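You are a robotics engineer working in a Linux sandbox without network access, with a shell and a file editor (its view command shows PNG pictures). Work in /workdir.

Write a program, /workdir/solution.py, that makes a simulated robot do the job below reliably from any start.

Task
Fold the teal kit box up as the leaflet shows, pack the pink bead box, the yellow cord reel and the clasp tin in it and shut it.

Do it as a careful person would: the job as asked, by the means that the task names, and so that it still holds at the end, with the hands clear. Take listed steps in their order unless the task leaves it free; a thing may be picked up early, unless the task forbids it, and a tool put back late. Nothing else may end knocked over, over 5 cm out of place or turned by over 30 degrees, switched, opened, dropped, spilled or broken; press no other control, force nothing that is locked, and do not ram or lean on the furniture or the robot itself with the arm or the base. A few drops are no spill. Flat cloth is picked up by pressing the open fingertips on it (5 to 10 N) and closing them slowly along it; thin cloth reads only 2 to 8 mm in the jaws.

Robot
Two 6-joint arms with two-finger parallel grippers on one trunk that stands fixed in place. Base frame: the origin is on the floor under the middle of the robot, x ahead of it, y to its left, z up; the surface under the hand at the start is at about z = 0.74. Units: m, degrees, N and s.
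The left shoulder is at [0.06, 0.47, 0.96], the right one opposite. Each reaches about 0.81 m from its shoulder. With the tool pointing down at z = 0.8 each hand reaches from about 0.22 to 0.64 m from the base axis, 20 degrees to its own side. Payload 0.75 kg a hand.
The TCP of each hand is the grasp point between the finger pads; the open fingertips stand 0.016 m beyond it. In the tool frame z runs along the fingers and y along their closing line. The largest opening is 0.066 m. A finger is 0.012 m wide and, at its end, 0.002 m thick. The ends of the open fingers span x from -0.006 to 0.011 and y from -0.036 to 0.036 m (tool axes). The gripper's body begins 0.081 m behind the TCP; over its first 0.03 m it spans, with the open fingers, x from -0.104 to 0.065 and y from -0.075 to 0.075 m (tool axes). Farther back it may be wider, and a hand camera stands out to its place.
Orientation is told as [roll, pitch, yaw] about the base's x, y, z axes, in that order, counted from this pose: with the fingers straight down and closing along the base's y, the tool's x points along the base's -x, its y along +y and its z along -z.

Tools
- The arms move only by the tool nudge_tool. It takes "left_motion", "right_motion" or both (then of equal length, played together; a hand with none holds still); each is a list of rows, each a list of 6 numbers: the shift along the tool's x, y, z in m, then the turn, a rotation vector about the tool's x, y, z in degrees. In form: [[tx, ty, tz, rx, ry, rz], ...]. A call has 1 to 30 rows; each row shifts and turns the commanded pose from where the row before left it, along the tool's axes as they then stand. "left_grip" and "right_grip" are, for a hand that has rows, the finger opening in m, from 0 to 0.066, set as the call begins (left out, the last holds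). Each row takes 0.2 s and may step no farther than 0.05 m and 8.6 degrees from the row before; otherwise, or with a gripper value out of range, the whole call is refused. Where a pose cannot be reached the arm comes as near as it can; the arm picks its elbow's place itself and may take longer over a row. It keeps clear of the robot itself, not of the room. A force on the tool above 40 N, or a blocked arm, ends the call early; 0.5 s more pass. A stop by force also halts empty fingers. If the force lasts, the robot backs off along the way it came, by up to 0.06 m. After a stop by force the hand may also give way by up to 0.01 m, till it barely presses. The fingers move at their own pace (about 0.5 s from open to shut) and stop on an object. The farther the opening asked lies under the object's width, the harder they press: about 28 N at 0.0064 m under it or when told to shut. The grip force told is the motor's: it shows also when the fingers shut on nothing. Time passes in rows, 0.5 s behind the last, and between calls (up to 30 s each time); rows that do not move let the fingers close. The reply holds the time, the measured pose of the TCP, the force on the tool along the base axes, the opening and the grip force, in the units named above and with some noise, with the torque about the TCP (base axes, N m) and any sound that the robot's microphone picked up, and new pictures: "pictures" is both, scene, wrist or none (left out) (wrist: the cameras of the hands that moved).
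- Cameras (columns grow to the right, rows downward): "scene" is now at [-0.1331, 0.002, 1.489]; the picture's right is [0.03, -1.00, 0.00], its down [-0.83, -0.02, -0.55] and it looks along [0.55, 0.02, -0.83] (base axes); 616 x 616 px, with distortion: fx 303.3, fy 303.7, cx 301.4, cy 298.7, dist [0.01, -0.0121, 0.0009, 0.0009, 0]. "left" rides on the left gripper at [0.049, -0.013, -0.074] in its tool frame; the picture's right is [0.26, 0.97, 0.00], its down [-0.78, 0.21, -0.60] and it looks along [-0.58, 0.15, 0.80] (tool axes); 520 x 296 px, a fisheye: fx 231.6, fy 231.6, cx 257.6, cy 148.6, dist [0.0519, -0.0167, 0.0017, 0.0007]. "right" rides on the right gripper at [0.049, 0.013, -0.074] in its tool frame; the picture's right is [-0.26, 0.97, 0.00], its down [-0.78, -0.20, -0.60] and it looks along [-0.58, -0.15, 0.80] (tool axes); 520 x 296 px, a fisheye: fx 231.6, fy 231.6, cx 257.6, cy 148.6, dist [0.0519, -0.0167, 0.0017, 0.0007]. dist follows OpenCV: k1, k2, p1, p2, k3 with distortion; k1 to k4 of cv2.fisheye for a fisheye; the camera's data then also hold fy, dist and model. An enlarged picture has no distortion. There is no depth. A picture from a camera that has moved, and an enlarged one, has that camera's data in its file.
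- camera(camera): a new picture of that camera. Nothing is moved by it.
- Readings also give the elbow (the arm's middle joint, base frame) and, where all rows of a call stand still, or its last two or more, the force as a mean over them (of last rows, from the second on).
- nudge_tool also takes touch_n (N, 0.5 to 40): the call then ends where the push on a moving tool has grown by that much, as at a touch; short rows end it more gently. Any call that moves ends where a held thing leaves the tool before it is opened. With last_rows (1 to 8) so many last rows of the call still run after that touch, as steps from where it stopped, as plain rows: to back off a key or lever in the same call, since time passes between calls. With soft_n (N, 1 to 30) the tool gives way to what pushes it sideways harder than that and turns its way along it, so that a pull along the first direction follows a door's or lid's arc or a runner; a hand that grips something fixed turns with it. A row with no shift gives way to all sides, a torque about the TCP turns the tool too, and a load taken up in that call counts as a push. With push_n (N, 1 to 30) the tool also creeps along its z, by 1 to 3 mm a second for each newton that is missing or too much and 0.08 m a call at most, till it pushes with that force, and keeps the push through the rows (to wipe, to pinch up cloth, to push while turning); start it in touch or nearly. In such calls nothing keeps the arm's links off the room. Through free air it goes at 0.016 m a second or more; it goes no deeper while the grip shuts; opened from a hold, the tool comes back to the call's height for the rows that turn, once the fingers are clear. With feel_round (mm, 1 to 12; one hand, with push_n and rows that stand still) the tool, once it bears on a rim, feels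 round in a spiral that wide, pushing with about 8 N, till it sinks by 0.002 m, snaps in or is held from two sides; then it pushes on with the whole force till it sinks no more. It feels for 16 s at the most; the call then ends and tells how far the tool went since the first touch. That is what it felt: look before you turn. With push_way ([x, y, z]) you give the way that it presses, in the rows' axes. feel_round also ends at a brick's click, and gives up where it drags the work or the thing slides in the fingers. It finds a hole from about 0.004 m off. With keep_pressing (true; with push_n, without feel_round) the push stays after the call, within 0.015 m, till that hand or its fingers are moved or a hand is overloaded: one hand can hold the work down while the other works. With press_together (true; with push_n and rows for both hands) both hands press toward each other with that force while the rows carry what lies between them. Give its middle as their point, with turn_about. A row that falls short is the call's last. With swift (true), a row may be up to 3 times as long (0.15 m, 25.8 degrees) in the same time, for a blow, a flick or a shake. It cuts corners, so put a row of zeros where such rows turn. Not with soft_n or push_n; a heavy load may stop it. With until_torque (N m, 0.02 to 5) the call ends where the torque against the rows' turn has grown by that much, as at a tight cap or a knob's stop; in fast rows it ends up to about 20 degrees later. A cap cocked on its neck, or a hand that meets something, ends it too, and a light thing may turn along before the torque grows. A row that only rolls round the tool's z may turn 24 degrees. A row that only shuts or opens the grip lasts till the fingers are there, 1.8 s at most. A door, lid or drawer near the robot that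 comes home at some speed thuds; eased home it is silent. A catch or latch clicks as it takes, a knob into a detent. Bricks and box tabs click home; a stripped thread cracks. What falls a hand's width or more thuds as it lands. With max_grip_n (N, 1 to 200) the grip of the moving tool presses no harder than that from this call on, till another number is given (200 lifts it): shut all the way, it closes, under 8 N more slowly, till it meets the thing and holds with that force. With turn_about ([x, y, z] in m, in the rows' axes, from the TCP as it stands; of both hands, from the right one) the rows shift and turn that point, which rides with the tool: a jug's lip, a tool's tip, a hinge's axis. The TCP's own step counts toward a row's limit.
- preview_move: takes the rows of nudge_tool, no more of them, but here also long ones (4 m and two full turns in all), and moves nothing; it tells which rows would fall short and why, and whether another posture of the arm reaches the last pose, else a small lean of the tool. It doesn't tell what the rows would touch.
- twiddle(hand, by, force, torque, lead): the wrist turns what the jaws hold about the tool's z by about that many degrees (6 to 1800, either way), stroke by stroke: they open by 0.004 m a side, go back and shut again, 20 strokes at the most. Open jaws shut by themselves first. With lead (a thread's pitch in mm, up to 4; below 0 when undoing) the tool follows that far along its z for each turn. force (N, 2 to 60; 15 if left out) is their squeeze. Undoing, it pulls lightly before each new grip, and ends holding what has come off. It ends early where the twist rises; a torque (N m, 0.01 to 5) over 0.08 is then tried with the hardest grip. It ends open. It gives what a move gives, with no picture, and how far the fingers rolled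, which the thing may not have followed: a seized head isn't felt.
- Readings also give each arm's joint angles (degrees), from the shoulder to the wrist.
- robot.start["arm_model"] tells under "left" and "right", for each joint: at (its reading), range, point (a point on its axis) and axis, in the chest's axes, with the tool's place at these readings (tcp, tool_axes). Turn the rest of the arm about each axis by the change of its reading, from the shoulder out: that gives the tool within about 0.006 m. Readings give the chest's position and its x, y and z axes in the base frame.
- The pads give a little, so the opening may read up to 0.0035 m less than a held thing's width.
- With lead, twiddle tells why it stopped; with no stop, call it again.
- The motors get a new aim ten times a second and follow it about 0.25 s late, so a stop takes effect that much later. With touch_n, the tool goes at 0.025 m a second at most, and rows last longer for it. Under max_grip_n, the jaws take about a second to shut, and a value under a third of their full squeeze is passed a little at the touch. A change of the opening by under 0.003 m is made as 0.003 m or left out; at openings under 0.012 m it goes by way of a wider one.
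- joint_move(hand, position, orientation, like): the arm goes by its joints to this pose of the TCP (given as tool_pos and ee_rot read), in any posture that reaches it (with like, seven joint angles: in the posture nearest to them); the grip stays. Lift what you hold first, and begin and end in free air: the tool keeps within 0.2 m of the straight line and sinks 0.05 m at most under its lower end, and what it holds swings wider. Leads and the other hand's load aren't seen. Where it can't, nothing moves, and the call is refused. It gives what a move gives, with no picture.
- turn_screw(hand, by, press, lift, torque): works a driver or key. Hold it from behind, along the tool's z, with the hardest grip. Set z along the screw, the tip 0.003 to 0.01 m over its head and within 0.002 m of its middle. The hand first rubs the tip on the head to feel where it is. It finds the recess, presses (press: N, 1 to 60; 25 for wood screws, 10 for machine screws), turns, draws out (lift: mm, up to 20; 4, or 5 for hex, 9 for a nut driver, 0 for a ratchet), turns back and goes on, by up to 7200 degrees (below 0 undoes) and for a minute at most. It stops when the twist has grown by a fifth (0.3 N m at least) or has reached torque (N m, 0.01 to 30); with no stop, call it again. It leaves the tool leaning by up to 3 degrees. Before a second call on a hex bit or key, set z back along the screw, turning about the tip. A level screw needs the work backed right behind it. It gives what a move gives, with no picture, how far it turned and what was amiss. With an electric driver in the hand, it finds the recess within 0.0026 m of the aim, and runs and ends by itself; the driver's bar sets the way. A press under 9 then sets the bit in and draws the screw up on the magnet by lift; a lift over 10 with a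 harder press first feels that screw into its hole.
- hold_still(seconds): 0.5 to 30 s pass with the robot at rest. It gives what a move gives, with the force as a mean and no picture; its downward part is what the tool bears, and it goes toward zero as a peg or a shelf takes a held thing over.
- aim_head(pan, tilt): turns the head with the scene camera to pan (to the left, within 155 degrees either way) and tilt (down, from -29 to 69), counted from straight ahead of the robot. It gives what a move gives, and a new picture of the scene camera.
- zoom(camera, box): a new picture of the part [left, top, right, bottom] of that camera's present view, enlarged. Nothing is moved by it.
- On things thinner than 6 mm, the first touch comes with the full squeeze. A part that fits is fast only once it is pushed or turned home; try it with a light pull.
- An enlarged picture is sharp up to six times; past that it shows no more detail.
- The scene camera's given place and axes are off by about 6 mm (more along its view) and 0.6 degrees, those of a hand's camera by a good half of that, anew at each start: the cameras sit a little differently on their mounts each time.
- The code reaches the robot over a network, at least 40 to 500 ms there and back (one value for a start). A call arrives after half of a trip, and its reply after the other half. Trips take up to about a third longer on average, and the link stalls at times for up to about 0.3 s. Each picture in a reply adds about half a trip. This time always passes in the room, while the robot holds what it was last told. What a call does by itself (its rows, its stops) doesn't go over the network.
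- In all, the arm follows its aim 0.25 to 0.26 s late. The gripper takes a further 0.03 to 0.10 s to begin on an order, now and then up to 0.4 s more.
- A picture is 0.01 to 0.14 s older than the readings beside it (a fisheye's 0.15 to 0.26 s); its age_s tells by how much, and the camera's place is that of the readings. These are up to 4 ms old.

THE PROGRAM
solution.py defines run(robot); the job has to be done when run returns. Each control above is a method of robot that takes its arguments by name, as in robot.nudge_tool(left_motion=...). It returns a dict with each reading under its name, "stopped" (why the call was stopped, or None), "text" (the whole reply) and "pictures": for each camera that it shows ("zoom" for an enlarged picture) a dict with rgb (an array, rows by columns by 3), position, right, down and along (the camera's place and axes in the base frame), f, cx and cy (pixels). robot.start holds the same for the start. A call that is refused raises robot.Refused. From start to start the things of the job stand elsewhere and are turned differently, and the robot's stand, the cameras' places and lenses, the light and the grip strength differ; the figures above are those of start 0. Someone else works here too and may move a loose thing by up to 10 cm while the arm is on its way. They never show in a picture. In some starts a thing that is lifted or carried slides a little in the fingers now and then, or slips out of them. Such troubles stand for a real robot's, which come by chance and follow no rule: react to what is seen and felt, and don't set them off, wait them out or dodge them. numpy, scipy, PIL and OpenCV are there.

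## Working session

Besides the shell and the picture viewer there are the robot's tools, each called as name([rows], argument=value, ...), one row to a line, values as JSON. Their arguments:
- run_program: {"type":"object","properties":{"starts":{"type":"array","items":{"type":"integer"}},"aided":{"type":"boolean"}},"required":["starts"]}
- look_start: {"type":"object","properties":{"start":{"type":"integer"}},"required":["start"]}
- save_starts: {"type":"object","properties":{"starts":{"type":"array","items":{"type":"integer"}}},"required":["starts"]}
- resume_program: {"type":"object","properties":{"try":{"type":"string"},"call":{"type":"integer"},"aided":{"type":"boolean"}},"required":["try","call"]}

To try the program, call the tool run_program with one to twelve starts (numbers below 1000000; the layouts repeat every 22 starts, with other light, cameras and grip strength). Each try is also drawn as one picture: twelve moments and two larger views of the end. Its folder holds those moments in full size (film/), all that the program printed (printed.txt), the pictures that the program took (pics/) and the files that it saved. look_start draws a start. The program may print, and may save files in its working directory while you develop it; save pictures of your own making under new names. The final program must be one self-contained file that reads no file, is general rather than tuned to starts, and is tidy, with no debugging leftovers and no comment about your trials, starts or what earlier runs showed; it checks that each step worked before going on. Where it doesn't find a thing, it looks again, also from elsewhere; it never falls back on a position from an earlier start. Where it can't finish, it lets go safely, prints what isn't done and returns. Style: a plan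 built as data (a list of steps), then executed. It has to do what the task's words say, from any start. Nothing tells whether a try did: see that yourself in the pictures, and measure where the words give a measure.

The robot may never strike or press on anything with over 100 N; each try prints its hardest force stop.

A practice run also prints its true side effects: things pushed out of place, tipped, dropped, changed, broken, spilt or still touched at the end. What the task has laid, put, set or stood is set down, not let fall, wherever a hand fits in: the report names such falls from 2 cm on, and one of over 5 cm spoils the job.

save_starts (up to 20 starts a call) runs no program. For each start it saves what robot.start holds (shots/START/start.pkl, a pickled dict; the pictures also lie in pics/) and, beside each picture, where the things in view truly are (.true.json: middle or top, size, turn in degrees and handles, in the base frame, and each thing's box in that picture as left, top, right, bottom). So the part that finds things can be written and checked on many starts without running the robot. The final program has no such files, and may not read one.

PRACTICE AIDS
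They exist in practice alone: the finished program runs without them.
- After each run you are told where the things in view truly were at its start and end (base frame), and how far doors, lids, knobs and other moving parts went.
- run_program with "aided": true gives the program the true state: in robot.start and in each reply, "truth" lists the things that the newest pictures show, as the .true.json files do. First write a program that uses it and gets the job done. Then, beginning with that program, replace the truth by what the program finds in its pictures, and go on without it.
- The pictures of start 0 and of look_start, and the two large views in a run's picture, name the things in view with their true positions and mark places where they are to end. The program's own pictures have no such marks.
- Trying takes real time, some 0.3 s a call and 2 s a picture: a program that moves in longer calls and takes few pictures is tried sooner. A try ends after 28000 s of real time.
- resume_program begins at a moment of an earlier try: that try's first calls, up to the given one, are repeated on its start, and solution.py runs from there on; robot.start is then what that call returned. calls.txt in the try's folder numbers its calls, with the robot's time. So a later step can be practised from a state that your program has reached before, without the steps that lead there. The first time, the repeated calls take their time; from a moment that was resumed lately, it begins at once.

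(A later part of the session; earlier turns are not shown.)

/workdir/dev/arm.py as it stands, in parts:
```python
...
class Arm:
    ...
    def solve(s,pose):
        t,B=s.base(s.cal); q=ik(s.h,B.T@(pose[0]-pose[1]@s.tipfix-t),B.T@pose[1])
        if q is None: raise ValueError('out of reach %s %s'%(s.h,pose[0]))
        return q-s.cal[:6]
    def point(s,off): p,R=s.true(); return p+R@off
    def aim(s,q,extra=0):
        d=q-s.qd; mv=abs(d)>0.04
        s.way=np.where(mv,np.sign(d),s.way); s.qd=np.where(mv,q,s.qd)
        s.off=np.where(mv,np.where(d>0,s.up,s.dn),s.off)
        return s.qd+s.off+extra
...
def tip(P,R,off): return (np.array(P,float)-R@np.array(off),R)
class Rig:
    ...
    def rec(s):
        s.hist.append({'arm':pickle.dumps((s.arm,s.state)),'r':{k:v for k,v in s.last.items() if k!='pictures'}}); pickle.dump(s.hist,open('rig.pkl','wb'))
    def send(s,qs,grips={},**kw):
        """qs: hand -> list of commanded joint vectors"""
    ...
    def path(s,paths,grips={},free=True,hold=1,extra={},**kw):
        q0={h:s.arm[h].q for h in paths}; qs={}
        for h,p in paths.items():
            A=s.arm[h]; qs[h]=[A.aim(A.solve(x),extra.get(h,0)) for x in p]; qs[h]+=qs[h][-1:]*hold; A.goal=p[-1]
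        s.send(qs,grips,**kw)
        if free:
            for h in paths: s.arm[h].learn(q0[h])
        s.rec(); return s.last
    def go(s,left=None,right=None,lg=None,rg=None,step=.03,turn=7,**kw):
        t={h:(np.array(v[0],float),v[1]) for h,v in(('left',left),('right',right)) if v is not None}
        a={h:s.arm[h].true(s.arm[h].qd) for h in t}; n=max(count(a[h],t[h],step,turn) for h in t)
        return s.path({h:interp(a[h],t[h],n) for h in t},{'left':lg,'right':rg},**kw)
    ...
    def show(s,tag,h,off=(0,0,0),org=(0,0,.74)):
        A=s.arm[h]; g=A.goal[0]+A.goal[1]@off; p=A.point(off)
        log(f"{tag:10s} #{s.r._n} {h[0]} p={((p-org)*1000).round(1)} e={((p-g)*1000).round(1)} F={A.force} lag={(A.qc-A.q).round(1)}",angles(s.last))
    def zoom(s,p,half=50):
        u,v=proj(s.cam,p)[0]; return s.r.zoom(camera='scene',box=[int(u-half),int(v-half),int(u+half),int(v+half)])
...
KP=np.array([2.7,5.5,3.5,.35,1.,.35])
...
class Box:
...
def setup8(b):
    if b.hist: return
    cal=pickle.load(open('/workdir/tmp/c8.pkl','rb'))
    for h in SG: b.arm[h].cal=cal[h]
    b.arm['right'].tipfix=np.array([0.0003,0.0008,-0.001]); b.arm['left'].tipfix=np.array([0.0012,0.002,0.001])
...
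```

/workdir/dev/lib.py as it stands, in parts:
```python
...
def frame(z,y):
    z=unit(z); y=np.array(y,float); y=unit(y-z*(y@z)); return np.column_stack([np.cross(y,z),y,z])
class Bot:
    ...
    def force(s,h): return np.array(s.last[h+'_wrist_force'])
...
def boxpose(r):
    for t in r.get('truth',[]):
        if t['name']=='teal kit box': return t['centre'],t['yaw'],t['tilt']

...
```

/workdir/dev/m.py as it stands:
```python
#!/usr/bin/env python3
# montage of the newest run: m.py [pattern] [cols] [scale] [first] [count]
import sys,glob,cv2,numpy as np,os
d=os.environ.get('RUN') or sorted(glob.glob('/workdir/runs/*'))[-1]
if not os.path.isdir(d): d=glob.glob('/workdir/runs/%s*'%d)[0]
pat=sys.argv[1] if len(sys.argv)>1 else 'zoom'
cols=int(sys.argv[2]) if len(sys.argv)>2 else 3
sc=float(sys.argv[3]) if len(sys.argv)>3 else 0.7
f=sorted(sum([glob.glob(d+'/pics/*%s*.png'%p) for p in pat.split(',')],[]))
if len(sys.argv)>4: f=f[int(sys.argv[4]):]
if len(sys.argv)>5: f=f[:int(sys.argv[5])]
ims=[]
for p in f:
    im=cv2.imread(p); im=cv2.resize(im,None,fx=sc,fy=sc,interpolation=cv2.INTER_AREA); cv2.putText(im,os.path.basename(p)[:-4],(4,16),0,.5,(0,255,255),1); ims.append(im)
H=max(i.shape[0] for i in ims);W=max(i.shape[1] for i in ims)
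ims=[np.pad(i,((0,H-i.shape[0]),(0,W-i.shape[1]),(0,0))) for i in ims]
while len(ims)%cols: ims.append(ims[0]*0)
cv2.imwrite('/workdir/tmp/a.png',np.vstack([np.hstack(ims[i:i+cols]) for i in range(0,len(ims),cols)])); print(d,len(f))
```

```bash
cd /workdir
cat >> dev/arm.py <<'E'
def fpath(b,h,pts,R,off,**kw):
    """pts: list of (point, force[, R])"""
    A=b.arm[h]; qs=[]
    for it in pts:
        P,F=it[:2]; Q=it[2] if len(it)>2 else R; A.goal=tip(P,Q,off); q=A.solve(A.goal); F=np.array(F,float)
        qs.append(A.aim(q,jac(h,q).T@np.r_[F,np.cross(Q@off,F)]/KP))
    b.send({h:qs},**kw); b.rec(); return b.last
E
cat > solution.py <<'E'
import sys; sys.path.insert(0,'/workdir/dev')
from arm import *
def run(robot):
    b=Rig(robot); setup8(b); B=Box(b.zoom([.45,0,.74])); A=b.arm['right']
    RR=frame([.42,.0,-1],[1,0,0]); Y=-45
    fpath(b,'right',[(B(-143,Y,1),[2,0,-1]),(B(-141,Y,1),[5,0,-1]),(B(-139,Y,1),[8,0,-1]),(B(-138,Y,1),[12,0,-1])],RR,TM); b.show('pre','right',TM,B.c)
    E=A.point(TM); H=E+[.053,0,0]
    def arc(a,r=.053): a=np.radians(a); return H+[-r*np.cos(a),0,r*np.sin(a)]
    def F(a,n,t): a=np.radians(a); return [n*np.cos(a)+t*np.sin(a),0,-n*np.sin(a)+t*np.cos(a)]
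    for seg in ((2,5),(8,11),(15,20),(25,30),(25,20),(15,10)):
        r=fpath(b,'right',[(arc(a),F(a,12,2)) for a in seg],RR,TM,pictures='wrist'); b.show('%d'%seg[-1],'right',TM,B.c)
    b.go(right=tip(B(-160,Y,5),RR,TM),pictures='wrist'); b.show('off','right',TM,B.c)
    log(boxpose(r))
E
```

```text
(no output)
```

resume_program(try="011_start8", call=17, aided=true)

```text
start 8: the program ran to its end; ended at 44 s after 10 calls; force stops 0; side effects: kb box is still touched; picture: runs/013_start8/film.png
truly, at the start (base frame, m): teal kit box middle [0.446, 0.062, 0.741], turned 180.0 degrees; pink bead box middle [0.488, 0.357, 0.75], turned -105.0 degrees; teal kit box inside top [0.446, 0.06, 0.743], turned 180.0 degrees; yellow cord reel middle [0.666, 0.228, 0.75], turned 134.0 degrees; clasp tin middle [0.611, -0.292, 0.749], turned 34.0 degrees; teal kit box right lid wing middle [0.344, -0.163, 0.741], turned to 0.0 degrees (shut 90.0, open 0.0); teal kit box right back ear middle [0.333, -0.051, 0.741], turned to 0.0 degrees (shut 90.0, open 0.0); teal kit box lid middle [0.446, -0.16, 0.741], turned to 0.0 degrees (shut 90.0, open 0.0); teal kit box back wall middle [0.446, -0.052, 0.741], turned to -0.0 degrees (shut 90.0, open 0.0); teal kit box right front ear middle [0.333, 0.174, 0.741], turned to -0.0 degrees (shut 90.0, open 0.0); teal kit box wall top middle [0.446, 0.205, 0.741], turned to -0.0 degrees (shut 90.0, open 0.0); teal kit box inner wall middle [0.446, 0.234, 0.741], turned to -0.0 degrees (shut 90.0, open 0.0); teal kit box front wall middle [0.446, 0.175, 0.741], turned to -0.0 degrees (shut 90.0, open 0.0); teal kit box lid flap middle [0.446, -0.263, 0.741], turned to 0.0 degrees (shut 90.0, open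 0.0); teal kit box right side middle [0.333, 0.062, 0.741], turned to -0.0 degrees (shut 90.0, open 0.0); teal kit box left lid wing middle [0.549, -0.163, 0.741], turned to 0.0 degrees (shut 90.0, open 0.0)
truly, at the end (base frame, m): teal kit box middle [0.489, 0.073, 0.741], turned -167.0 degrees; pink bead box middle [0.488, 0.357, 0.75], turned -105.0 degrees; teal kit box inside top [0.489, 0.072, 0.743], turned -167.0 degrees; clasp tin middle [0.611, -0.292, 0.749], turned 34.0 degrees; teal kit box front wall middle [0.464, 0.184, 0.742], turned to 0.1 degrees (shut 90.0, open 0.0); teal kit box right side middle [0.379, 0.049, 0.741], turned to 0.0 degrees (shut 90.0, open 0.0); teal kit box wall top middle [0.458, 0.213, 0.742], turned to -0.0 degrees (shut 90.0, open 0.0); teal kit box right back ear middle [0.403, -0.061, 0.742], turned to 0.1 degrees (shut 90.0, open 0.0); teal kit box inner wall middle [0.451, 0.242, 0.742], turned to -0.0 degrees (shut 90.0, open 0.0); teal kit box left front ear middle [0.575, 0.208, 0.742], turned to 0.1 degrees (shut 90.0, open 0.0); teal kit box left side middle [0.6, 0.098, 0.742], turned to 0.2 degrees (shut 90.0, open 0.0); teal kit box right front ear middle [0.354, 0.158, 0.742], turned to 0.1 degrees (shut 90.0, open 0.0); teal kit box back wall middle [0.514, -0.037, 0.741], turned to 0.0 degrees (shut 90.0, open 0.0); teal kit box left back ear middle [0.624, -0.012, 0.742], turned to 0.2 degrees (shut 90.0, open 0.0); teal kit box right lid wing middle [0.438, -0.168, 0.742], turned to 0.1 degrees (shut 90.0, open 0.0); teal kit box lid middle [0.537, -0.143, 0.742], turned to -0.0 degrees (shut 90.0, open 0.0)
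truly, parts that move: teal kit box right lid wing turns from 90 (shut) to 0 (open) degrees: 0 at the start, 0 to 0.1 on the way, 0.1 at the end; teal kit box right back ear turns from 90 (shut) to 0 (open) degrees: 0 at the start, 0 to 0.1 on the way, 0.1 at the end; teal kit box lid turns from 90 (shut) to 0 (open) degrees: 0 at the start, 0 to 0 on the way, -0 at the end; teal kit box back wall turns from 90 (shut) to 0 (open) degrees: -0 at the start, -0 to -0 on the way, 0 at the end; teal kit box right front ear turns from 90 (shut) to 0 (open) degrees: -0 at the start, -0 to 0.1 on the way, 0.1 at the end; teal kit box wall top turns from 90 (shut) to 0 (open) degrees: -0 at the start, -0 to -0 on the way, -0 at the end; teal kit box inner wall turns from 90 (shut) to 0 (open) degrees: -0 at the start, -0 to -0 on the way, -0 at the end; teal kit box front wall turns from 90 (shut) to 0 (open) degrees: -0 at the start, -0 to 0.1 on the way, 0.1 at the end
```

```bash
cd /workdir; dev/l | sed 's/  */ /g'; dev/m.py right 4 0.65 1 12
```

```text
resumed from /workdir/runs/012_start8/rig.pkl
pre #4 r p=[-124.1 -52.7 1.7] e=[ 14.7 -10.1 0.7] F=[-11. -9.1 1.8] lag=[-1.6 0.3 -0.6 -1.5 -0.7 0.5] 
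5 #5 r p=[-103.6 -61.7 5.1] e=[20.3 -9. -1.2] F=[-6.6 0.6 -3.2] lag=[-1.3 -2.8 0.3 -1. -0.3 0.6] rs=4.1
11 #6 r p=[-100.9 -63.1 10.3] e=[ 22.2 -10.4 -1.5] F=[-5.6 0.3 -3.4] lag=[-1.1 -2.7 -0.1 -0.7 -0.1 0.5] rs=9.3
20 #7 r p=[-89.2 -67.2 23.7] e=[ 31.7 -14.6 3.9] F=[-0.3 -0.8 -1.9] lag=[-0.2 -1.8 -0.2 0.4 0.1 -0.3] 
30 #8 r p=[-88.5 -68.8 27.3] e=[ 28.5 -16.1 -0.9] F=[-0.4 -0.9 -2.3] lag=[-0.2 -2. -0.2 0.2 -0. -0.3] 
20 #9 r p=[-84.3 -63.1 28.1] e=[ 36.6 -10.5 8.3] F=[0.6 1.5 1.5] lag=[ 0.2 0.5 0.6 -0.2 -0.2 -0. ] 
10 #10 r p=[-84.6 -62. 22.8] e=[38.7 -9.4 11.9] F=[0.1 0.2 0.7] lag=[ 0.2 0.4 0.8 -0.1 -0.6 0.3] 
off #11 r p=[-157.6 -42.4 5.1] e=[ 3.2 -0.2 0.1] F=[ 1.5 5.3 -2. ] lag=[ 0.2 -1.9 0.4 0.3 0.3 0.2] 
([0.489, 0.073, 0.741], -167.0, 0)
/workdir/runs/013_start8 6
```

```bash
cd /workdir; ls; ls runs; cat dev/lib.py
```

```text
dev
pics
runs
shots
solution.py
start0
tmp
003_start0
004_start8
005_start8
006_start8
007_start14
007_start8
008_start8
009_start8
010_start8
011_start8
012_start8
013_start8
import numpy as np, cv2, pickle, glob, time
from scipy.spatial.transform import Rotation as Rot
np.set_printoptions(precision=4, suppress=True, linewidth=200)
R0=np.diag([-1.,1.,-1.])
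def rpy2R(r): return Rot.from_euler('xyz',r,degrees=True).as_matrix()@R0
def R2rpy(R): return Rot.from_matrix(R@R0).as_euler('xyz',degrees=True)
def rot(axis,deg):
    a=np.array(axis,float); return Rot.from_rotvec(a/np.linalg.norm(a)*np.radians(deg)).as_matrix()
def unit(v): v=np.array(v,float); return v/np.linalg.norm(v)
def frame(z,y):
    z=unit(z); y=np.array(y,float); y=unit(y-z*(y@z)); return np.column_stack([np.cross(y,z),y,z])
class Bot:
    def __init__(s,robot):
        s.r=robot; s.last=robot.start; s.cmd={h:s.meas(h) for h in('left','right')}; s.log=[]; s.t0=time.time(); s.cam=robot.start['pictures'].get('scene') or robot.camera(camera='scene')['pictures']['scene']
        if robot.start['t']>0:
            for f in sorted(glob.glob('/workdir/runs/*/hist.pkl'))[::-1]:
                H=pickle.load(open(f,'rb')); m=[i for i,e in enumerate(H) if e['r']['t']<=robot.start['t']+1e-6]
                if m and np.allclose(H[m[-1]]['r']['right_tool_pos'],robot.start['right_tool_pos'],atol=2e-3) and np.allclose(H[m[-1]]['r']['left_tool_pos'],robot.start['left_tool_pos'],atol=2e-3):
                    s.log=H[:m[-1]+1]; s.cmd=dict(s.log[-1]['cmd']); log('resumed from',f,len(s.log)); break
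            else: log('NO RESUME STATE')
    def rec(s):
        s.log.append({'cmd':dict(s.cmd),'r':{k:v for k,v in s.last.items() if k!='pictures'}}); pickle.dump(s.log,open('hist.pkl','wb'))
    def meas(s,h): return np.array(s.last[h+'_tool_pos']),rpy2R(s.last[h+'_ee_rot'])
    def force(s,h): return np.array(s.last[h+'_wrist_force'])
    def rows(s,start,poses):
        p,R=start; out=[]
        for q,Q in poses:
            out.append([*(R.T@(q-p)),*Rot.from_matrix(R.T@Q).as_rotvec(degrees=True)]); p,R=q,Q
        return [[float(x) for x in r] for r in out]
    def interp(s,a,b,n):
        rv=Rot.from_matrix(a[1].T@b[1]).as_rotvec()
        return [(a[0]+(b[0]-a[0])*k/n, a[1]@Rot.from_rotvec(rv*k/n).as_matrix()) for k in range(1,n+1)]
    def count(s,a,b,step,turn):
        return max(1,int(np.ceil(np.linalg.norm(b[0]-a[0])/step)),int(np.ceil(np.degrees(Rot.from_matrix(a[1].T@b[1]).magnitude())/turn)))
    def play(s,paths,grips={},**kw):
        n=max(len(p) for p in paths.values())
        paths={h:p+[p[-1]]*(n-len(p)) for h,p in paths.items()}
        for i in range(0,n,30):
            a={}
            for h,p in paths.items():
                a[h+'_motion']=s.rows(s.cmd[h],p[i:i+30])
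                if grips.get(h) is not None: a[h+'_grip']=grips[h]
            s.last=s.r.nudge_tool(**a,**kw)
            for h,p in paths.items():
                s.cmd[h]=p[i:i+30][-1]
            s.rec()
            if s.last['stopped']: break
        return s.last
    def go(s,left=None,right=None,lg=None,rg=None,step=0.03,turn=7,hold=0,**kw):
        t={h:(np.array(v[0],float),v[1]) for h,v in(('left',left),('right',right)) if v is not None}
        n=max(s.count(s.cmd[h],v,step,turn) for h,v in t.items())
        return s.play({h:s.interp(s.cmd[h],v,n)+[v]*hold for h,v in t.items()},{'left':lg,'right':rg},**kw)
    def show(s,tag,hs=('left','right')):
        for h in hs:
            p,R=s.meas(h); c,C=s.cmd[h]
            log(f"{tag:14s} t={s.last['t']:.1f} {h[0]} p={p} e={((p-c)*1000).round(1)} rot={Rot.from_matrix(R@C.T).as_rotvec(degrees=True).round(1)} F={s.last[h+'_wrist_force']}", s.last['stopped'] or '')
        ex=[l for l in s.last['text'].split('\n') if not l.startswith(('t:','left_','right_','chest','head','left joints','right joints'))]
        if ex: log('    ',ex)
    def px(s,p,cam=None):
        c=cam or s.cam; d=np.array(p)-c['position']
        return np.array([c['cx']+c['f']*(d@c['right'])/(d@c['along']),c['cy']+c['f']*(d@c['down'])/(d@c['along'])])
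    def zoom(s,p,half=50):
        u,v=s.px(p); z=s.r.zoom(camera='scene',box=[int(u-half),int(v-half),int(u+half),int(v+half)]); s.z=z; return z
def angles(r):
    return ' '.join(''.join(w[0] for w in t['name'].split()[3:])+'=%g'%t['now'] for t in sorted(r.get('truth',[]),key=lambda t:t['name']) if 'now' in t and abs(t['now'])>0.3)
def boxpose(r):
    for t in r.get('truth',[]):
        if t['name']=='teal kit box': return t['centre'],t['yaw'],t['tilt']

T0=np.array([[0,0,1.],[0,1,0],[-1,0,0]])
SG={'left':-1,'right':1}
def fk(h,q):
    s=SG[h]; q=[x for i,x in enumerate(q) if len(q)==6 or i!=2]
    S=np.array([0.06,-0.47*s,0.96]); A=rot([0,0,1],s*q[0])@rot([0,1,0],q[1])
    E=S+A@[0.06,0,0.3]; B=A@rot([0,1,0],q[2]-90); W=E+B@[0.3,0,0]
    C=B@rot([1,0,0],s*q[3])@rot([0,1,0],q[4])@rot([1,0,0],s*q[5])
    return W+C@[0.2,0,0],C@T0,E,W
def ik(h,p,R,flip=False):
    s=SG[h]; S=np.array([0.06,-0.47*s,0.96]); W=np.array(p)-0.2*R[:,2]; d=W-S
    az=np.arctan2(d[1],d[0]); r=np.hypot(d[0],d[1]); L=np.hypot(r,d[2]); a=np.hypot(.06,.3); f=.3
    if L>=a+f: return None
    el=np.arctan2(d[2],r); up=el+np.arccos((a*a+L*L-f*f)/(2*a*L)); fo=el-np.arccos((f*f+L*L-a*a)/(2*f*L))
    q2=np.degrees(np.arctan2(.3,.06)-up); q3=-np.degrees(fo)-q2+90
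    B=rot([0,0,1],np.degrees(az))@rot([0,1,0],-np.degrees(fo)); M=B.T@R@T0.T
    q5=np.degrees(np.arccos(np.clip(M[0,0],-1,1))); q4=np.degrees(np.arctan2(M[1,0],-M[2,0])); q6=np.degrees(np.arctan2(M[0,1],M[0,2]))
    if flip: q5=-q5; q4=(q4+360)%360-180; q6=(q6+360)%360-180
    return np.array([s*np.degrees(az),q2,q3,s*q4,q5,s*q6])
LOG=[]
def log(*a):
    with open('log.txt','a') as f: print(*a,file=f)
def q6(r,h): return np.array([x for i,x in enumerate(r[h+'_joint angles']) if i!=2])
def jac(h,q):
    p,R=fk(h,q)[:2]; J=np.zeros((6,6))
    for i in range(6):
        d=np.zeros(6); d[i]=1e-3; p2,R2=fk(h,q+d)[:2]
        J[:3,i]=(p2-p)/np.radians(1e-3); J[3:,i]=Rot.from_matrix(R2@R.T).as_rotvec()/np.radians(1e-3)
    return J
```

```bash
cd /workdir; cat dev/arm.py; cat dev/vis.py; cat solution.py; cat dev/l; cat dev/m.py
```

```text
from vis import *
TIPX,TIPZ=0.004,0.016
class Arm:
    def __init__(s,h,r):
        s.h=h; s.cal=np.zeros(18); s.tipfix=np.zeros(3)
        s.up=np.array([.15,.6,.5,.5,.2,.5]); s.dn=np.array([-.2,-1.8,-.45,-.4,-.4,-.5])
        s.read(r); s.cmd=s.pose_read; s.qc=s.q.copy(); s.qd=s.q.copy(); s.off=np.zeros(6); s.way=np.zeros(6); s.grip=r[h+'_opening']
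    def read(s,r):
        h=s.h; s.pose_read=(np.array(r[h+'_tool_pos']),rpy2R(r[h+'_ee_rot'])); s.force=np.array(r[h+'_wrist_force']); s.opening=r[h+'_opening']
        qj=q6(r,h); q=ik(h,*s.pose_read,flip=qj[4]<0); s.q=qj if q is None or abs(q-qj).max()>3 else q
    def base(s,cal):
        S=np.array([.06,-.47*SG[s.h],.96]); B=Rot.from_rotvec(cal[15:18],degrees=True).as_matrix(); return S-B@S+cal[12:15]/1000,B
    def true(s,q=None,cal=None):
        cal=s.cal if cal is None else cal; p,R=fk(s.h,(s.q if q is None else q)+cal[:6])[:2]; t,B=s.base(cal); R=B@R
        return t+B@p+R@s.tipfix,R
    def solve(s,pose):
        t,B=s.base(s.cal); q=ik(s.h,B.T@(pose[0]-pose[1]@s.tipfix-t),B.T@pose[1])
        if q is None: raise ValueError('out of reach %s %s'%(s.h,pose[0]))
        return q-s.cal[:6]
    def point(s,off): p,R=s.true(); return p+R@off
    def aim(s,q,extra=0):
        d=q-s.qd; mv=abs(d)>0.04
        s.way=np.where(mv,np.sign(d),s.way); s.qd=np.where(mv,q,s.qd)
        s.off=np.where(mv,np.where(d>0,s.up,s.dn),s.off)
        return s.qd+s.off+extra
    def learn(s,q0):
        lag=s.qc-s.q; ok=(s.q-q0)*s.way>0.15
        s.up=np.where(ok&(s.way>0),np.clip(lag,-.5,2.5),s.up); s.dn=np.where(ok&(s.way<0),np.clip(lag,-3,.5),s.dn)
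        s.dn=np.minimum(s.dn,s.up); s.off=lag; s.qd=s.q.copy()
def interp(a,b,n):
    rv=Rot.from_matrix(a[1].T@b[1]).as_rotvec()
    return [(a[0]+(b[0]-a[0])*k/n, a[1]@Rot.from_rotvec(rv*k/n).as_matrix()) for k in range(1,n+1)]
def count(a,b,step,turn):
    return max(1,int(np.ceil(np.linalg.norm(b[0]-a[0])/step)),int(np.ceil(np.degrees(Rot.from_matrix(a[1].T@b[1]).magnitude())/turn)))
def tip(P,R,off): return (np.array(P,float)-R@np.array(off),R)
class Rig:
    def __init__(s,robot):
        s.r=robot; s.last=robot.start; s.arm={h:Arm(h,robot.start) for h in SG}; s.hist=[]; s.t0=time.time(); s.state={}
        s.cam=robot.start['pictures'].get('scene') or robot.camera(camera='scene')['pictures']['scene']
        if robot.start['t']>0:
            for f in sorted(glob.glob('/workdir/runs/*/rig.pkl'))[::-1]:
                H=pickle.load(open(f,'rb')); m=[i for i,e in enumerate(H) if e['r']['t']<=robot.start['t']+1e-6]
                if m and all(np.allclose(H[m[-1]]['r'][h+'_tool_pos'],robot.start[h+'_tool_pos'],atol=1.5e-3) for h in SG) and robot.start['t']-H[m[-1]]['r']['t']<3:
                    s.hist=H[:m[-1]+1]; s.arm,s.state=pickle.loads(s.hist[-1]['arm']); log('resumed from',f); break
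            else: log('NO RESUME STATE')
    def rec(s):
        s.hist.append({'arm':pickle.dumps((s.arm,s.state)),'r':{k:v for k,v in s.last.items() if k!='pictures'}}); pickle.dump(s.hist,open('rig.pkl','wb'))
    def send(s,qs,grips={},**kw):
        """qs: hand -> list of commanded joint vectors"""
        n=max(len(v) for v in qs.values()); P={h:[s.arm[h].cmd]+[fk(h,q)[:2] for q in v+[v[-1]]*(n-len(v))] for h,v in qs.items()}
        seq={h:[] for h in qs}
        for i in range(n):
            m=max(count(P[h][i],P[h][i+1],.049,8.5) for h in qs)
            for h in qs: seq[h]+=interp(P[h][i],P[h][i+1],m)
        n=len(seq[h])
        for i in range(0,n,30):
            a={}
            for h in qs:
                A=s.arm[h]; rows=[]
                for p,R in seq[h][i:i+30]:
                    rows.append([float(x) for x in(*(A.cmd[1].T@(p-A.cmd[0])),*Rot.from_matrix(A.cmd[1].T@R).as_rotvec(degrees=True))]); A.cmd=(p,R)
                a[h+'_motion']=rows
                if grips.get(h) is not None: a[h+'_grip']=A.grip=grips[h]
            s.last=s.r.nudge_tool(**a,**(kw if i+30>=n else {k:v for k,v in kw.items() if k!='pictures'}))
            if s.last['stopped']: log('STOPPED',s.last['stopped']); break
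        for h in qs: s.arm[h].qc=qs[h][-1]
        for A in s.arm.values(): A.read(s.last)
        ex=[l for l in s.last['text'].split('\n') if not l.startswith(('t:','left_','right_','chest','head','left joints','right joints'))]
        if ex: log('    ',ex)
    def path(s,paths,grips={},free=True,hold=1,extra={},**kw):
        q0={h:s.arm[h].q for h in paths}; qs={}
        for h,p in paths.items():
            A=s.arm[h]; qs[h]=[A.aim(A.solve(x),extra.get(h,0)) for x in p]; qs[h]+=qs[h][-1:]*hold; A.goal=p[-1]
        s.send(qs,grips,**kw)
        if free:
            for h in paths: s.arm[h].learn(q0[h])
        s.rec(); return s.last
    def go(s,left=None,right=None,lg=None,rg=None,step=.03,turn=7,**kw):
        t={h:(np.array(v[0],float),v[1]) for h,v in(('left',left),('right',right)) if v is not None}
        a={h:s.arm[h].true(s.arm[h].qd) for h in t}; n=max(count(a[h],t[h],step,turn) for h in t)
        return s.path({h:interp(a[h],t[h],n) for h in t},{'left':lg,'right':rg},**kw)
    def place(s,tol=.001,**kw):
        s.go(**kw)
        for i in range(3):
            if all(np.linalg.norm(s.arm[h].true()[0]-kw[h][0])<tol for h in SG if h in kw): break
            s.go(**kw)
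    def show(s,tag,h,off=(0,0,0),org=(0,0,.74)):
        A=s.arm[h]; g=A.goal[0]+A.goal[1]@off; p=A.point(off)
        log(f"{tag:10s} #{s.r._n} {h[0]} p={((p-org)*1000).round(1)} e={((p-g)*1000).round(1)} F={A.force} lag={(A.qc-A.q).round(1)}",angles(s.last))
    def zoom(s,p,half=50):
        u,v=proj(s.cam,p)[0]; return s.r.zoom(camera='scene',box=[int(u-half),int(v-half),int(u+half),int(v+half)])
def offline_cal(st,h):
    out=[o for o in pickle.load(open(f'/workdir/tmp/cal{st}.pkl','rb')) if o[0]==h and o[4]>.8]; rows=[]
    for _,r,cmd,tp,good,D,uv in out:
        A=Arm(h,r); p,R=A.pose_read; c=r['pictures'][h]; rows.append((A.q,R.T@(c['position']-p),R.T@camR(c),tp))
    def res(x):
        e=[]
        for q,cp,cR,tp in rows:
            p,R=A.true(q,x); P=p+R@(cp+x[6:9]/1000); Q=R@Rot.from_rotvec(x[9:12],degrees=True).as_matrix()@cR; off=-cR.T@cp
            e.append(np.r_[((P+Q@off)-(tp[0]+tp[1]@off))*1000,Rot.from_matrix(Q@tp[1].T).as_rotvec(degrees=True)*3])
        return np.r_[np.ravel(e),x*np.r_[[.2]*6,[.3]*3,[2]*3,[.1]*3,[1]*3]]
    return least_squares(res,np.zeros(18),loss='soft_l1').x
KP=np.array([2.7,5.5,3.5,.35,1.,.35])
def wrench_offset(A,F,off):
    R=A.true()[1]; w=np.r_[F,np.cross(R@off,F)]; return jac(A.h,A.q).T@w/KP
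class Box:
    def __init__(s,r):
        T={t['name']:t for t in r['truth']}; t=T['teal kit box']; s.c=np.array([*t['centre'][:2],.74]); s.R=rot([0,0,1],t['yaw']-180)
    def __call__(s,X,Y,Z): return s.c+s.R@np.array([X,Y,Z])/1000
def setup8(b):
    if b.hist: return
    cal=pickle.load(open('/workdir/tmp/c8.pkl','rb'))
    for h in SG: b.arm[h].cal=cal[h]
    b.arm['right'].tipfix=np.array([0.0003,0.0008,-0.001]); b.arm['left'].tipfix=np.array([0.0012,0.002,0.001])
def touch(b,h,P,R,off,force,grip=None):
    A=b.arm[h]; P=np.array(P,float); b.go(**{h:tip(P+[0,0,.012],R,off),h[0]+'g':grip}); 
    b.go(**{h:tip(P+[0,0,.005],R,off)},step=.003); f0=A.force[2]
    b.go(**{h:tip(P+[0,0,-.002],R,off)},step=.002,free=False)
    b.show('touch',h,off)
    if force: b.go(**{h:A.goal},free=False,extra={h:wrench_offset(A,[0,0,-force],off)},hold=2); b.show('press',h,off)
TC=np.array([TIPX,0,TIPZ]); TM=np.array([TIPX,-.033,TIPZ]); TP=np.array([TIPX,.033,TIPZ])
def fpath(b,h,pts,R,off,**kw):
    """pts: list of (point, force[, R])"""
    A=b.arm[h]; qs=[]
    for it in pts:
        P,F=it[:2]; Q=it[2] if len(it)>2 else R; A.goal=tip(P,Q,off); q=A.solve(A.goal); F=np.array(F,float)
        qs.append(A.aim(q,jac(h,q).T@np.r_[F,np.cross(Q@off,F)]/KP))
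    b.send({h:qs},**kw); b.rec(); return b.last
from lib import *
from scipy.optimize import least_squares
from scipy import ndimage
TABLE=0.74; TH=0.003
HALF=[(0,197.2),(31,197.2),(32.5,200.4),(61.5,200.4),(63,197.2),(81,197.2),(84,146.3),(84,139.5),(87.3,139.5),(89.5,139.5),(89.5,142.7),(126.5,142.7),(137.6,123.5),(137.6,83.2),(139.8,83.2),
(139.8,-83.2),(137.6,-83.2),(137.6,-123.5),(126.5,-142.7),(89.5,-142.7),(87.3,-139.8),(82,-139.8),(82,-145.6),(89.5,-147.2),(96.5,-151.3),(108,-163.5),(116.5,-176.5),(126.4,-194),(126.4,-278),(82,-296.4),(82,-303),(77.5,-303),(65,-348),(0,-348)]
OUTLINE=np.array(HALF[1:-1]+[(-x,y) for x,y in HALF[-2:0:-1]])/1000
SLOTS=[np.array([(s*29.5,78),(s*66,78),(s*66,82.6),(s*29.5,82.6)])/1000 for s in(1,-1)]
RES=0.0005; ORG=np.array([-0.25,-0.45])
def _sdf():
    m=np.zeros((1500*2,1000*2),'u1')
    cv2.fillPoly(m,[np.round(((OUTLINE-ORG)/RES*2)*16).astype('i4')],1,shift=4)
    for s in SLOTS: cv2.fillPoly(m,[np.round(((s-ORG)/RES*2)*16).astype('i4')],0,shift=4)
    d=cv2.distanceTransform(1-m,cv2.DIST_L2,0)-cv2.distanceTransform(m,cv2.DIST_L2,0)
    return cv2.GaussianBlur(d,(0,0),1.5)[::2,::2]*RES/2+RES/4
SDF=_sdf()
def sdf(xy): return ndimage.map_coordinates(SDF,[(xy[:,1]-ORG[1])/RES,(xy[:,0]-ORG[0])/RES],order=1,mode='nearest')
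def camR(c): return np.column_stack([c['right'],c['down'],c['along']])
def rays(c,uv):
    uv=np.asarray(uv,float).reshape(-1,2); K=np.array([[c['f'],0,c['cx']],[0,c.get('fy',c['f']),c['cy']],[0,0,1]])
    n=(uv-K[:2,2])/[K[0,0],K[1,1]]
    if c.get('model')=='fisheye':
        td=np.maximum(np.linalg.norm(n,axis=1),1e-9); t=td.copy(); k=c['dist']
        for _ in range(8): t=td/(1+k[0]*t**2+k[1]*t**4+k[2]*t**6+k[3]*t**8)
        return np.column_stack([n*(np.sin(t)/td)[:,None],np.cos(t)])
    if c.get('model')=='radial': n=cv2.undistortPoints(uv[:,None],K,np.array(c['dist']))[:,0]
    d=np.column_stack([n,np.ones(len(n))]); return d/np.linalg.norm(d,axis=1)[:,None]
def proj(c,P,pose=None):
    p,R=pose or (c['position'],camR(c)); Q=(np.asarray(P,float).reshape(-1,3)-p)@R
    if c.get('model')=='fisheye':
        r=np.maximum(np.hypot(Q[:,0],Q[:,1]),1e-9); t=np.arctan2(r,Q[:,2]); k=c['dist']
        n=Q[:,:2]*(t*(1+k[0]*t**2+k[1]*t**4+k[2]*t**6+k[3]*t**8)/r)[:,None]
    else:
        n=Q[:,:2]/Q[:,2:]
        if c.get('model')=='radial':
            k=c['dist']; r2=(n**2).sum(1); x,y=n.T; g=1+k[0]*r2+k[1]*r2**2+k[4]*r2**3
            n=np.column_stack([x*g+2*k[2]*x*y+k[3]*(r2+2*x*x),y*g+k[2]*(r2+2*y*y)+2*k[3]*x*y])
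    return n*[c['f'],c.get('fy',c['f'])]+[c['cx'],c['cy']]
def tealness(rgb):
    f=cv2.GaussianBlur(rgb.astype('f4'),(0,0),0.8); r,g,b=f[...,0],f[...,1],f[...,2]
    return (np.minimum(g,b)-r)/(np.maximum(g,b)+25)
def contour(rgb,gap=3):
    """sub-pixel points where teal card meets a brighter ground, with outward normals"""
    t=tealness(rgb); red=cv2.GaussianBlur(rgb[...,0].astype('f4'),(0,0),0.8)
    gx=cv2.Sobel(red,cv2.CV_32F,1,0)/8; gy=cv2.Sobel(red,cv2.CV_32F,0,1)/8; g=np.hypot(gx,gy)
    v,u=np.nonzero(g>5); n=np.column_stack([gx[v,u],gy[v,u]])/g[v,u][:,None]; p=np.column_stack([u,v]).astype(float)
    at=lambda im,d: ndimage.map_coordinates(im,(p+d*n).T[::-1],order=1,mode='nearest')
    a,b,c=at(g,-1),g[v,u],at(g,1)
    ok=(b>=a)&(b>c)&(np.maximum(at(t,-gap),at(t,-2*gap))>0.22)&(at(t,gap)<0.12)&(at(red,gap)>at(red,-gap)+35)&(at(red,gap)>70)
    p=p+n*(0.5*(a-c)/np.minimum(a-2*b+c,-1e-6))[:,None]
    return p[ok],n[ok]
def on_plane(p,d,z):
    s=(z-p[2])/np.minimum(d[:,2],-0.05); return p+d*s[:,None],s
def blank_res(pose,D,Dn,box):
    """distance of contour rays from the outline as an angle; box=(x,y,heading of front)"""
    p,R=pose; d=D@R.T; a=box[2]; M=np.array([[np.sin(a),np.cos(a)],[-np.cos(a),np.sin(a)]])
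    P,s=on_plane(p,d,TABLE+TH); Q,_=on_plane(p,d,TABLE)
    e=np.minimum(sdf((P[:,:2]-box[:2])@M),sdf((Q[:,:2]-box[:2])@M))
    return e/s
def perturb(pose,x): return pose[0]+x[:3],Rot.from_rotvec(x[3:6]).as_matrix()@pose[1]
import sys; sys.path.insert(0,'/workdir/dev')
from arm import *
def run(robot):
    b=Rig(robot); setup8(b); B=Box(b.zoom([.45,0,.74])); A=b.arm['right']
    RR=frame([.42,.0,-1],[1,0,0]); Y=-45
    fpath(b,'right',[(B(-143,Y,1),[2,0,-1]),(B(-141,Y,1),[5,0,-1]),(B(-139,Y,1),[8,0,-1]),(B(-138,Y,1),[12,0,-1])],RR,TM); b.show('pre','right',TM,B.c)
    E=A.point(TM); H=E+[.053,0,0]
    def arc(a,r=.053): a=np.radians(a); return H+[-r*np.cos(a),0,r*np.sin(a)]
    def F(a,n,t): a=np.radians(a); return [n*np.cos(a)+t*np.sin(a),0,-n*np.sin(a)+t*np.cos(a)]
    for seg in ((2,5),(8,11),(15,20),(25,30),(25,20),(15,10)):
        r=fpath(b,'right',[(arc(a),F(a,12,2)) for a in seg],RR,TM,pictures='wrist'); b.show('%d'%seg[-1],'right',TM,B.c)
    b.go(right=tip(B(-160,Y,5),RR,TM),pictures='wrist'); b.show('off','right',TM,B.c)
    log(boxpose(r))
#!/bin/bash
cat $(ls -d /workdir/runs/${1}* | tail -1)/log.txt
#!/usr/bin/env python3
# montage of the newest run: m.py [pattern] [cols] [scale] [first] [count]
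import sys,glob,cv2,numpy as np,os
d=os.environ.get('RUN') or sorted(glob.glob('/workdir/runs/*'))[-1]
if not os.path.isdir(d): d=glob.glob('/workdir/runs/%s*'%d)[0]
pat=sys.argv[1] if len(sys.argv)>1 else 'zoom'
cols=int(sys.argv[2]) if len(sys.argv)>2 else 3
sc=float(sys.argv[3]) if len(sys.argv)>3 else 0.7
f=sorted(sum([glob.glob(d+'/pics/*%s*.png'%p) for p in pat.split(',')],[]))
if len(sys.argv)>4: f=f[int(sys.argv[4]):]
if len(sys.argv)>5: f=f[:int(sys.argv[5])]
ims=[]
for p in f:
    im=cv2.imread(p); im=cv2.resize(im,None,fx=sc,fy=sc,interpolation=cv2.INTER_AREA); cv2.putText(im,os.path.basename(p)[:-4],(4,16),0,.5,(0,255,255),1); ims.append(im)
H=max(i.shape[0] for i in ims);W=max(i.shape[1] for i in ims)
ims=[np.pad(i,((0,H-i.shape[0]),(0,W-i.shape[1]),(0,0))) for i in ims]
while len(ims)%cols: ims.append(ims[0]*0)
cv2.imwrite('/workdir/tmp/a.png',np.vstack([np.hstack(ims[i:i+cols]) for i in range(0,len(ims),cols)])); print(d,len(f))
```

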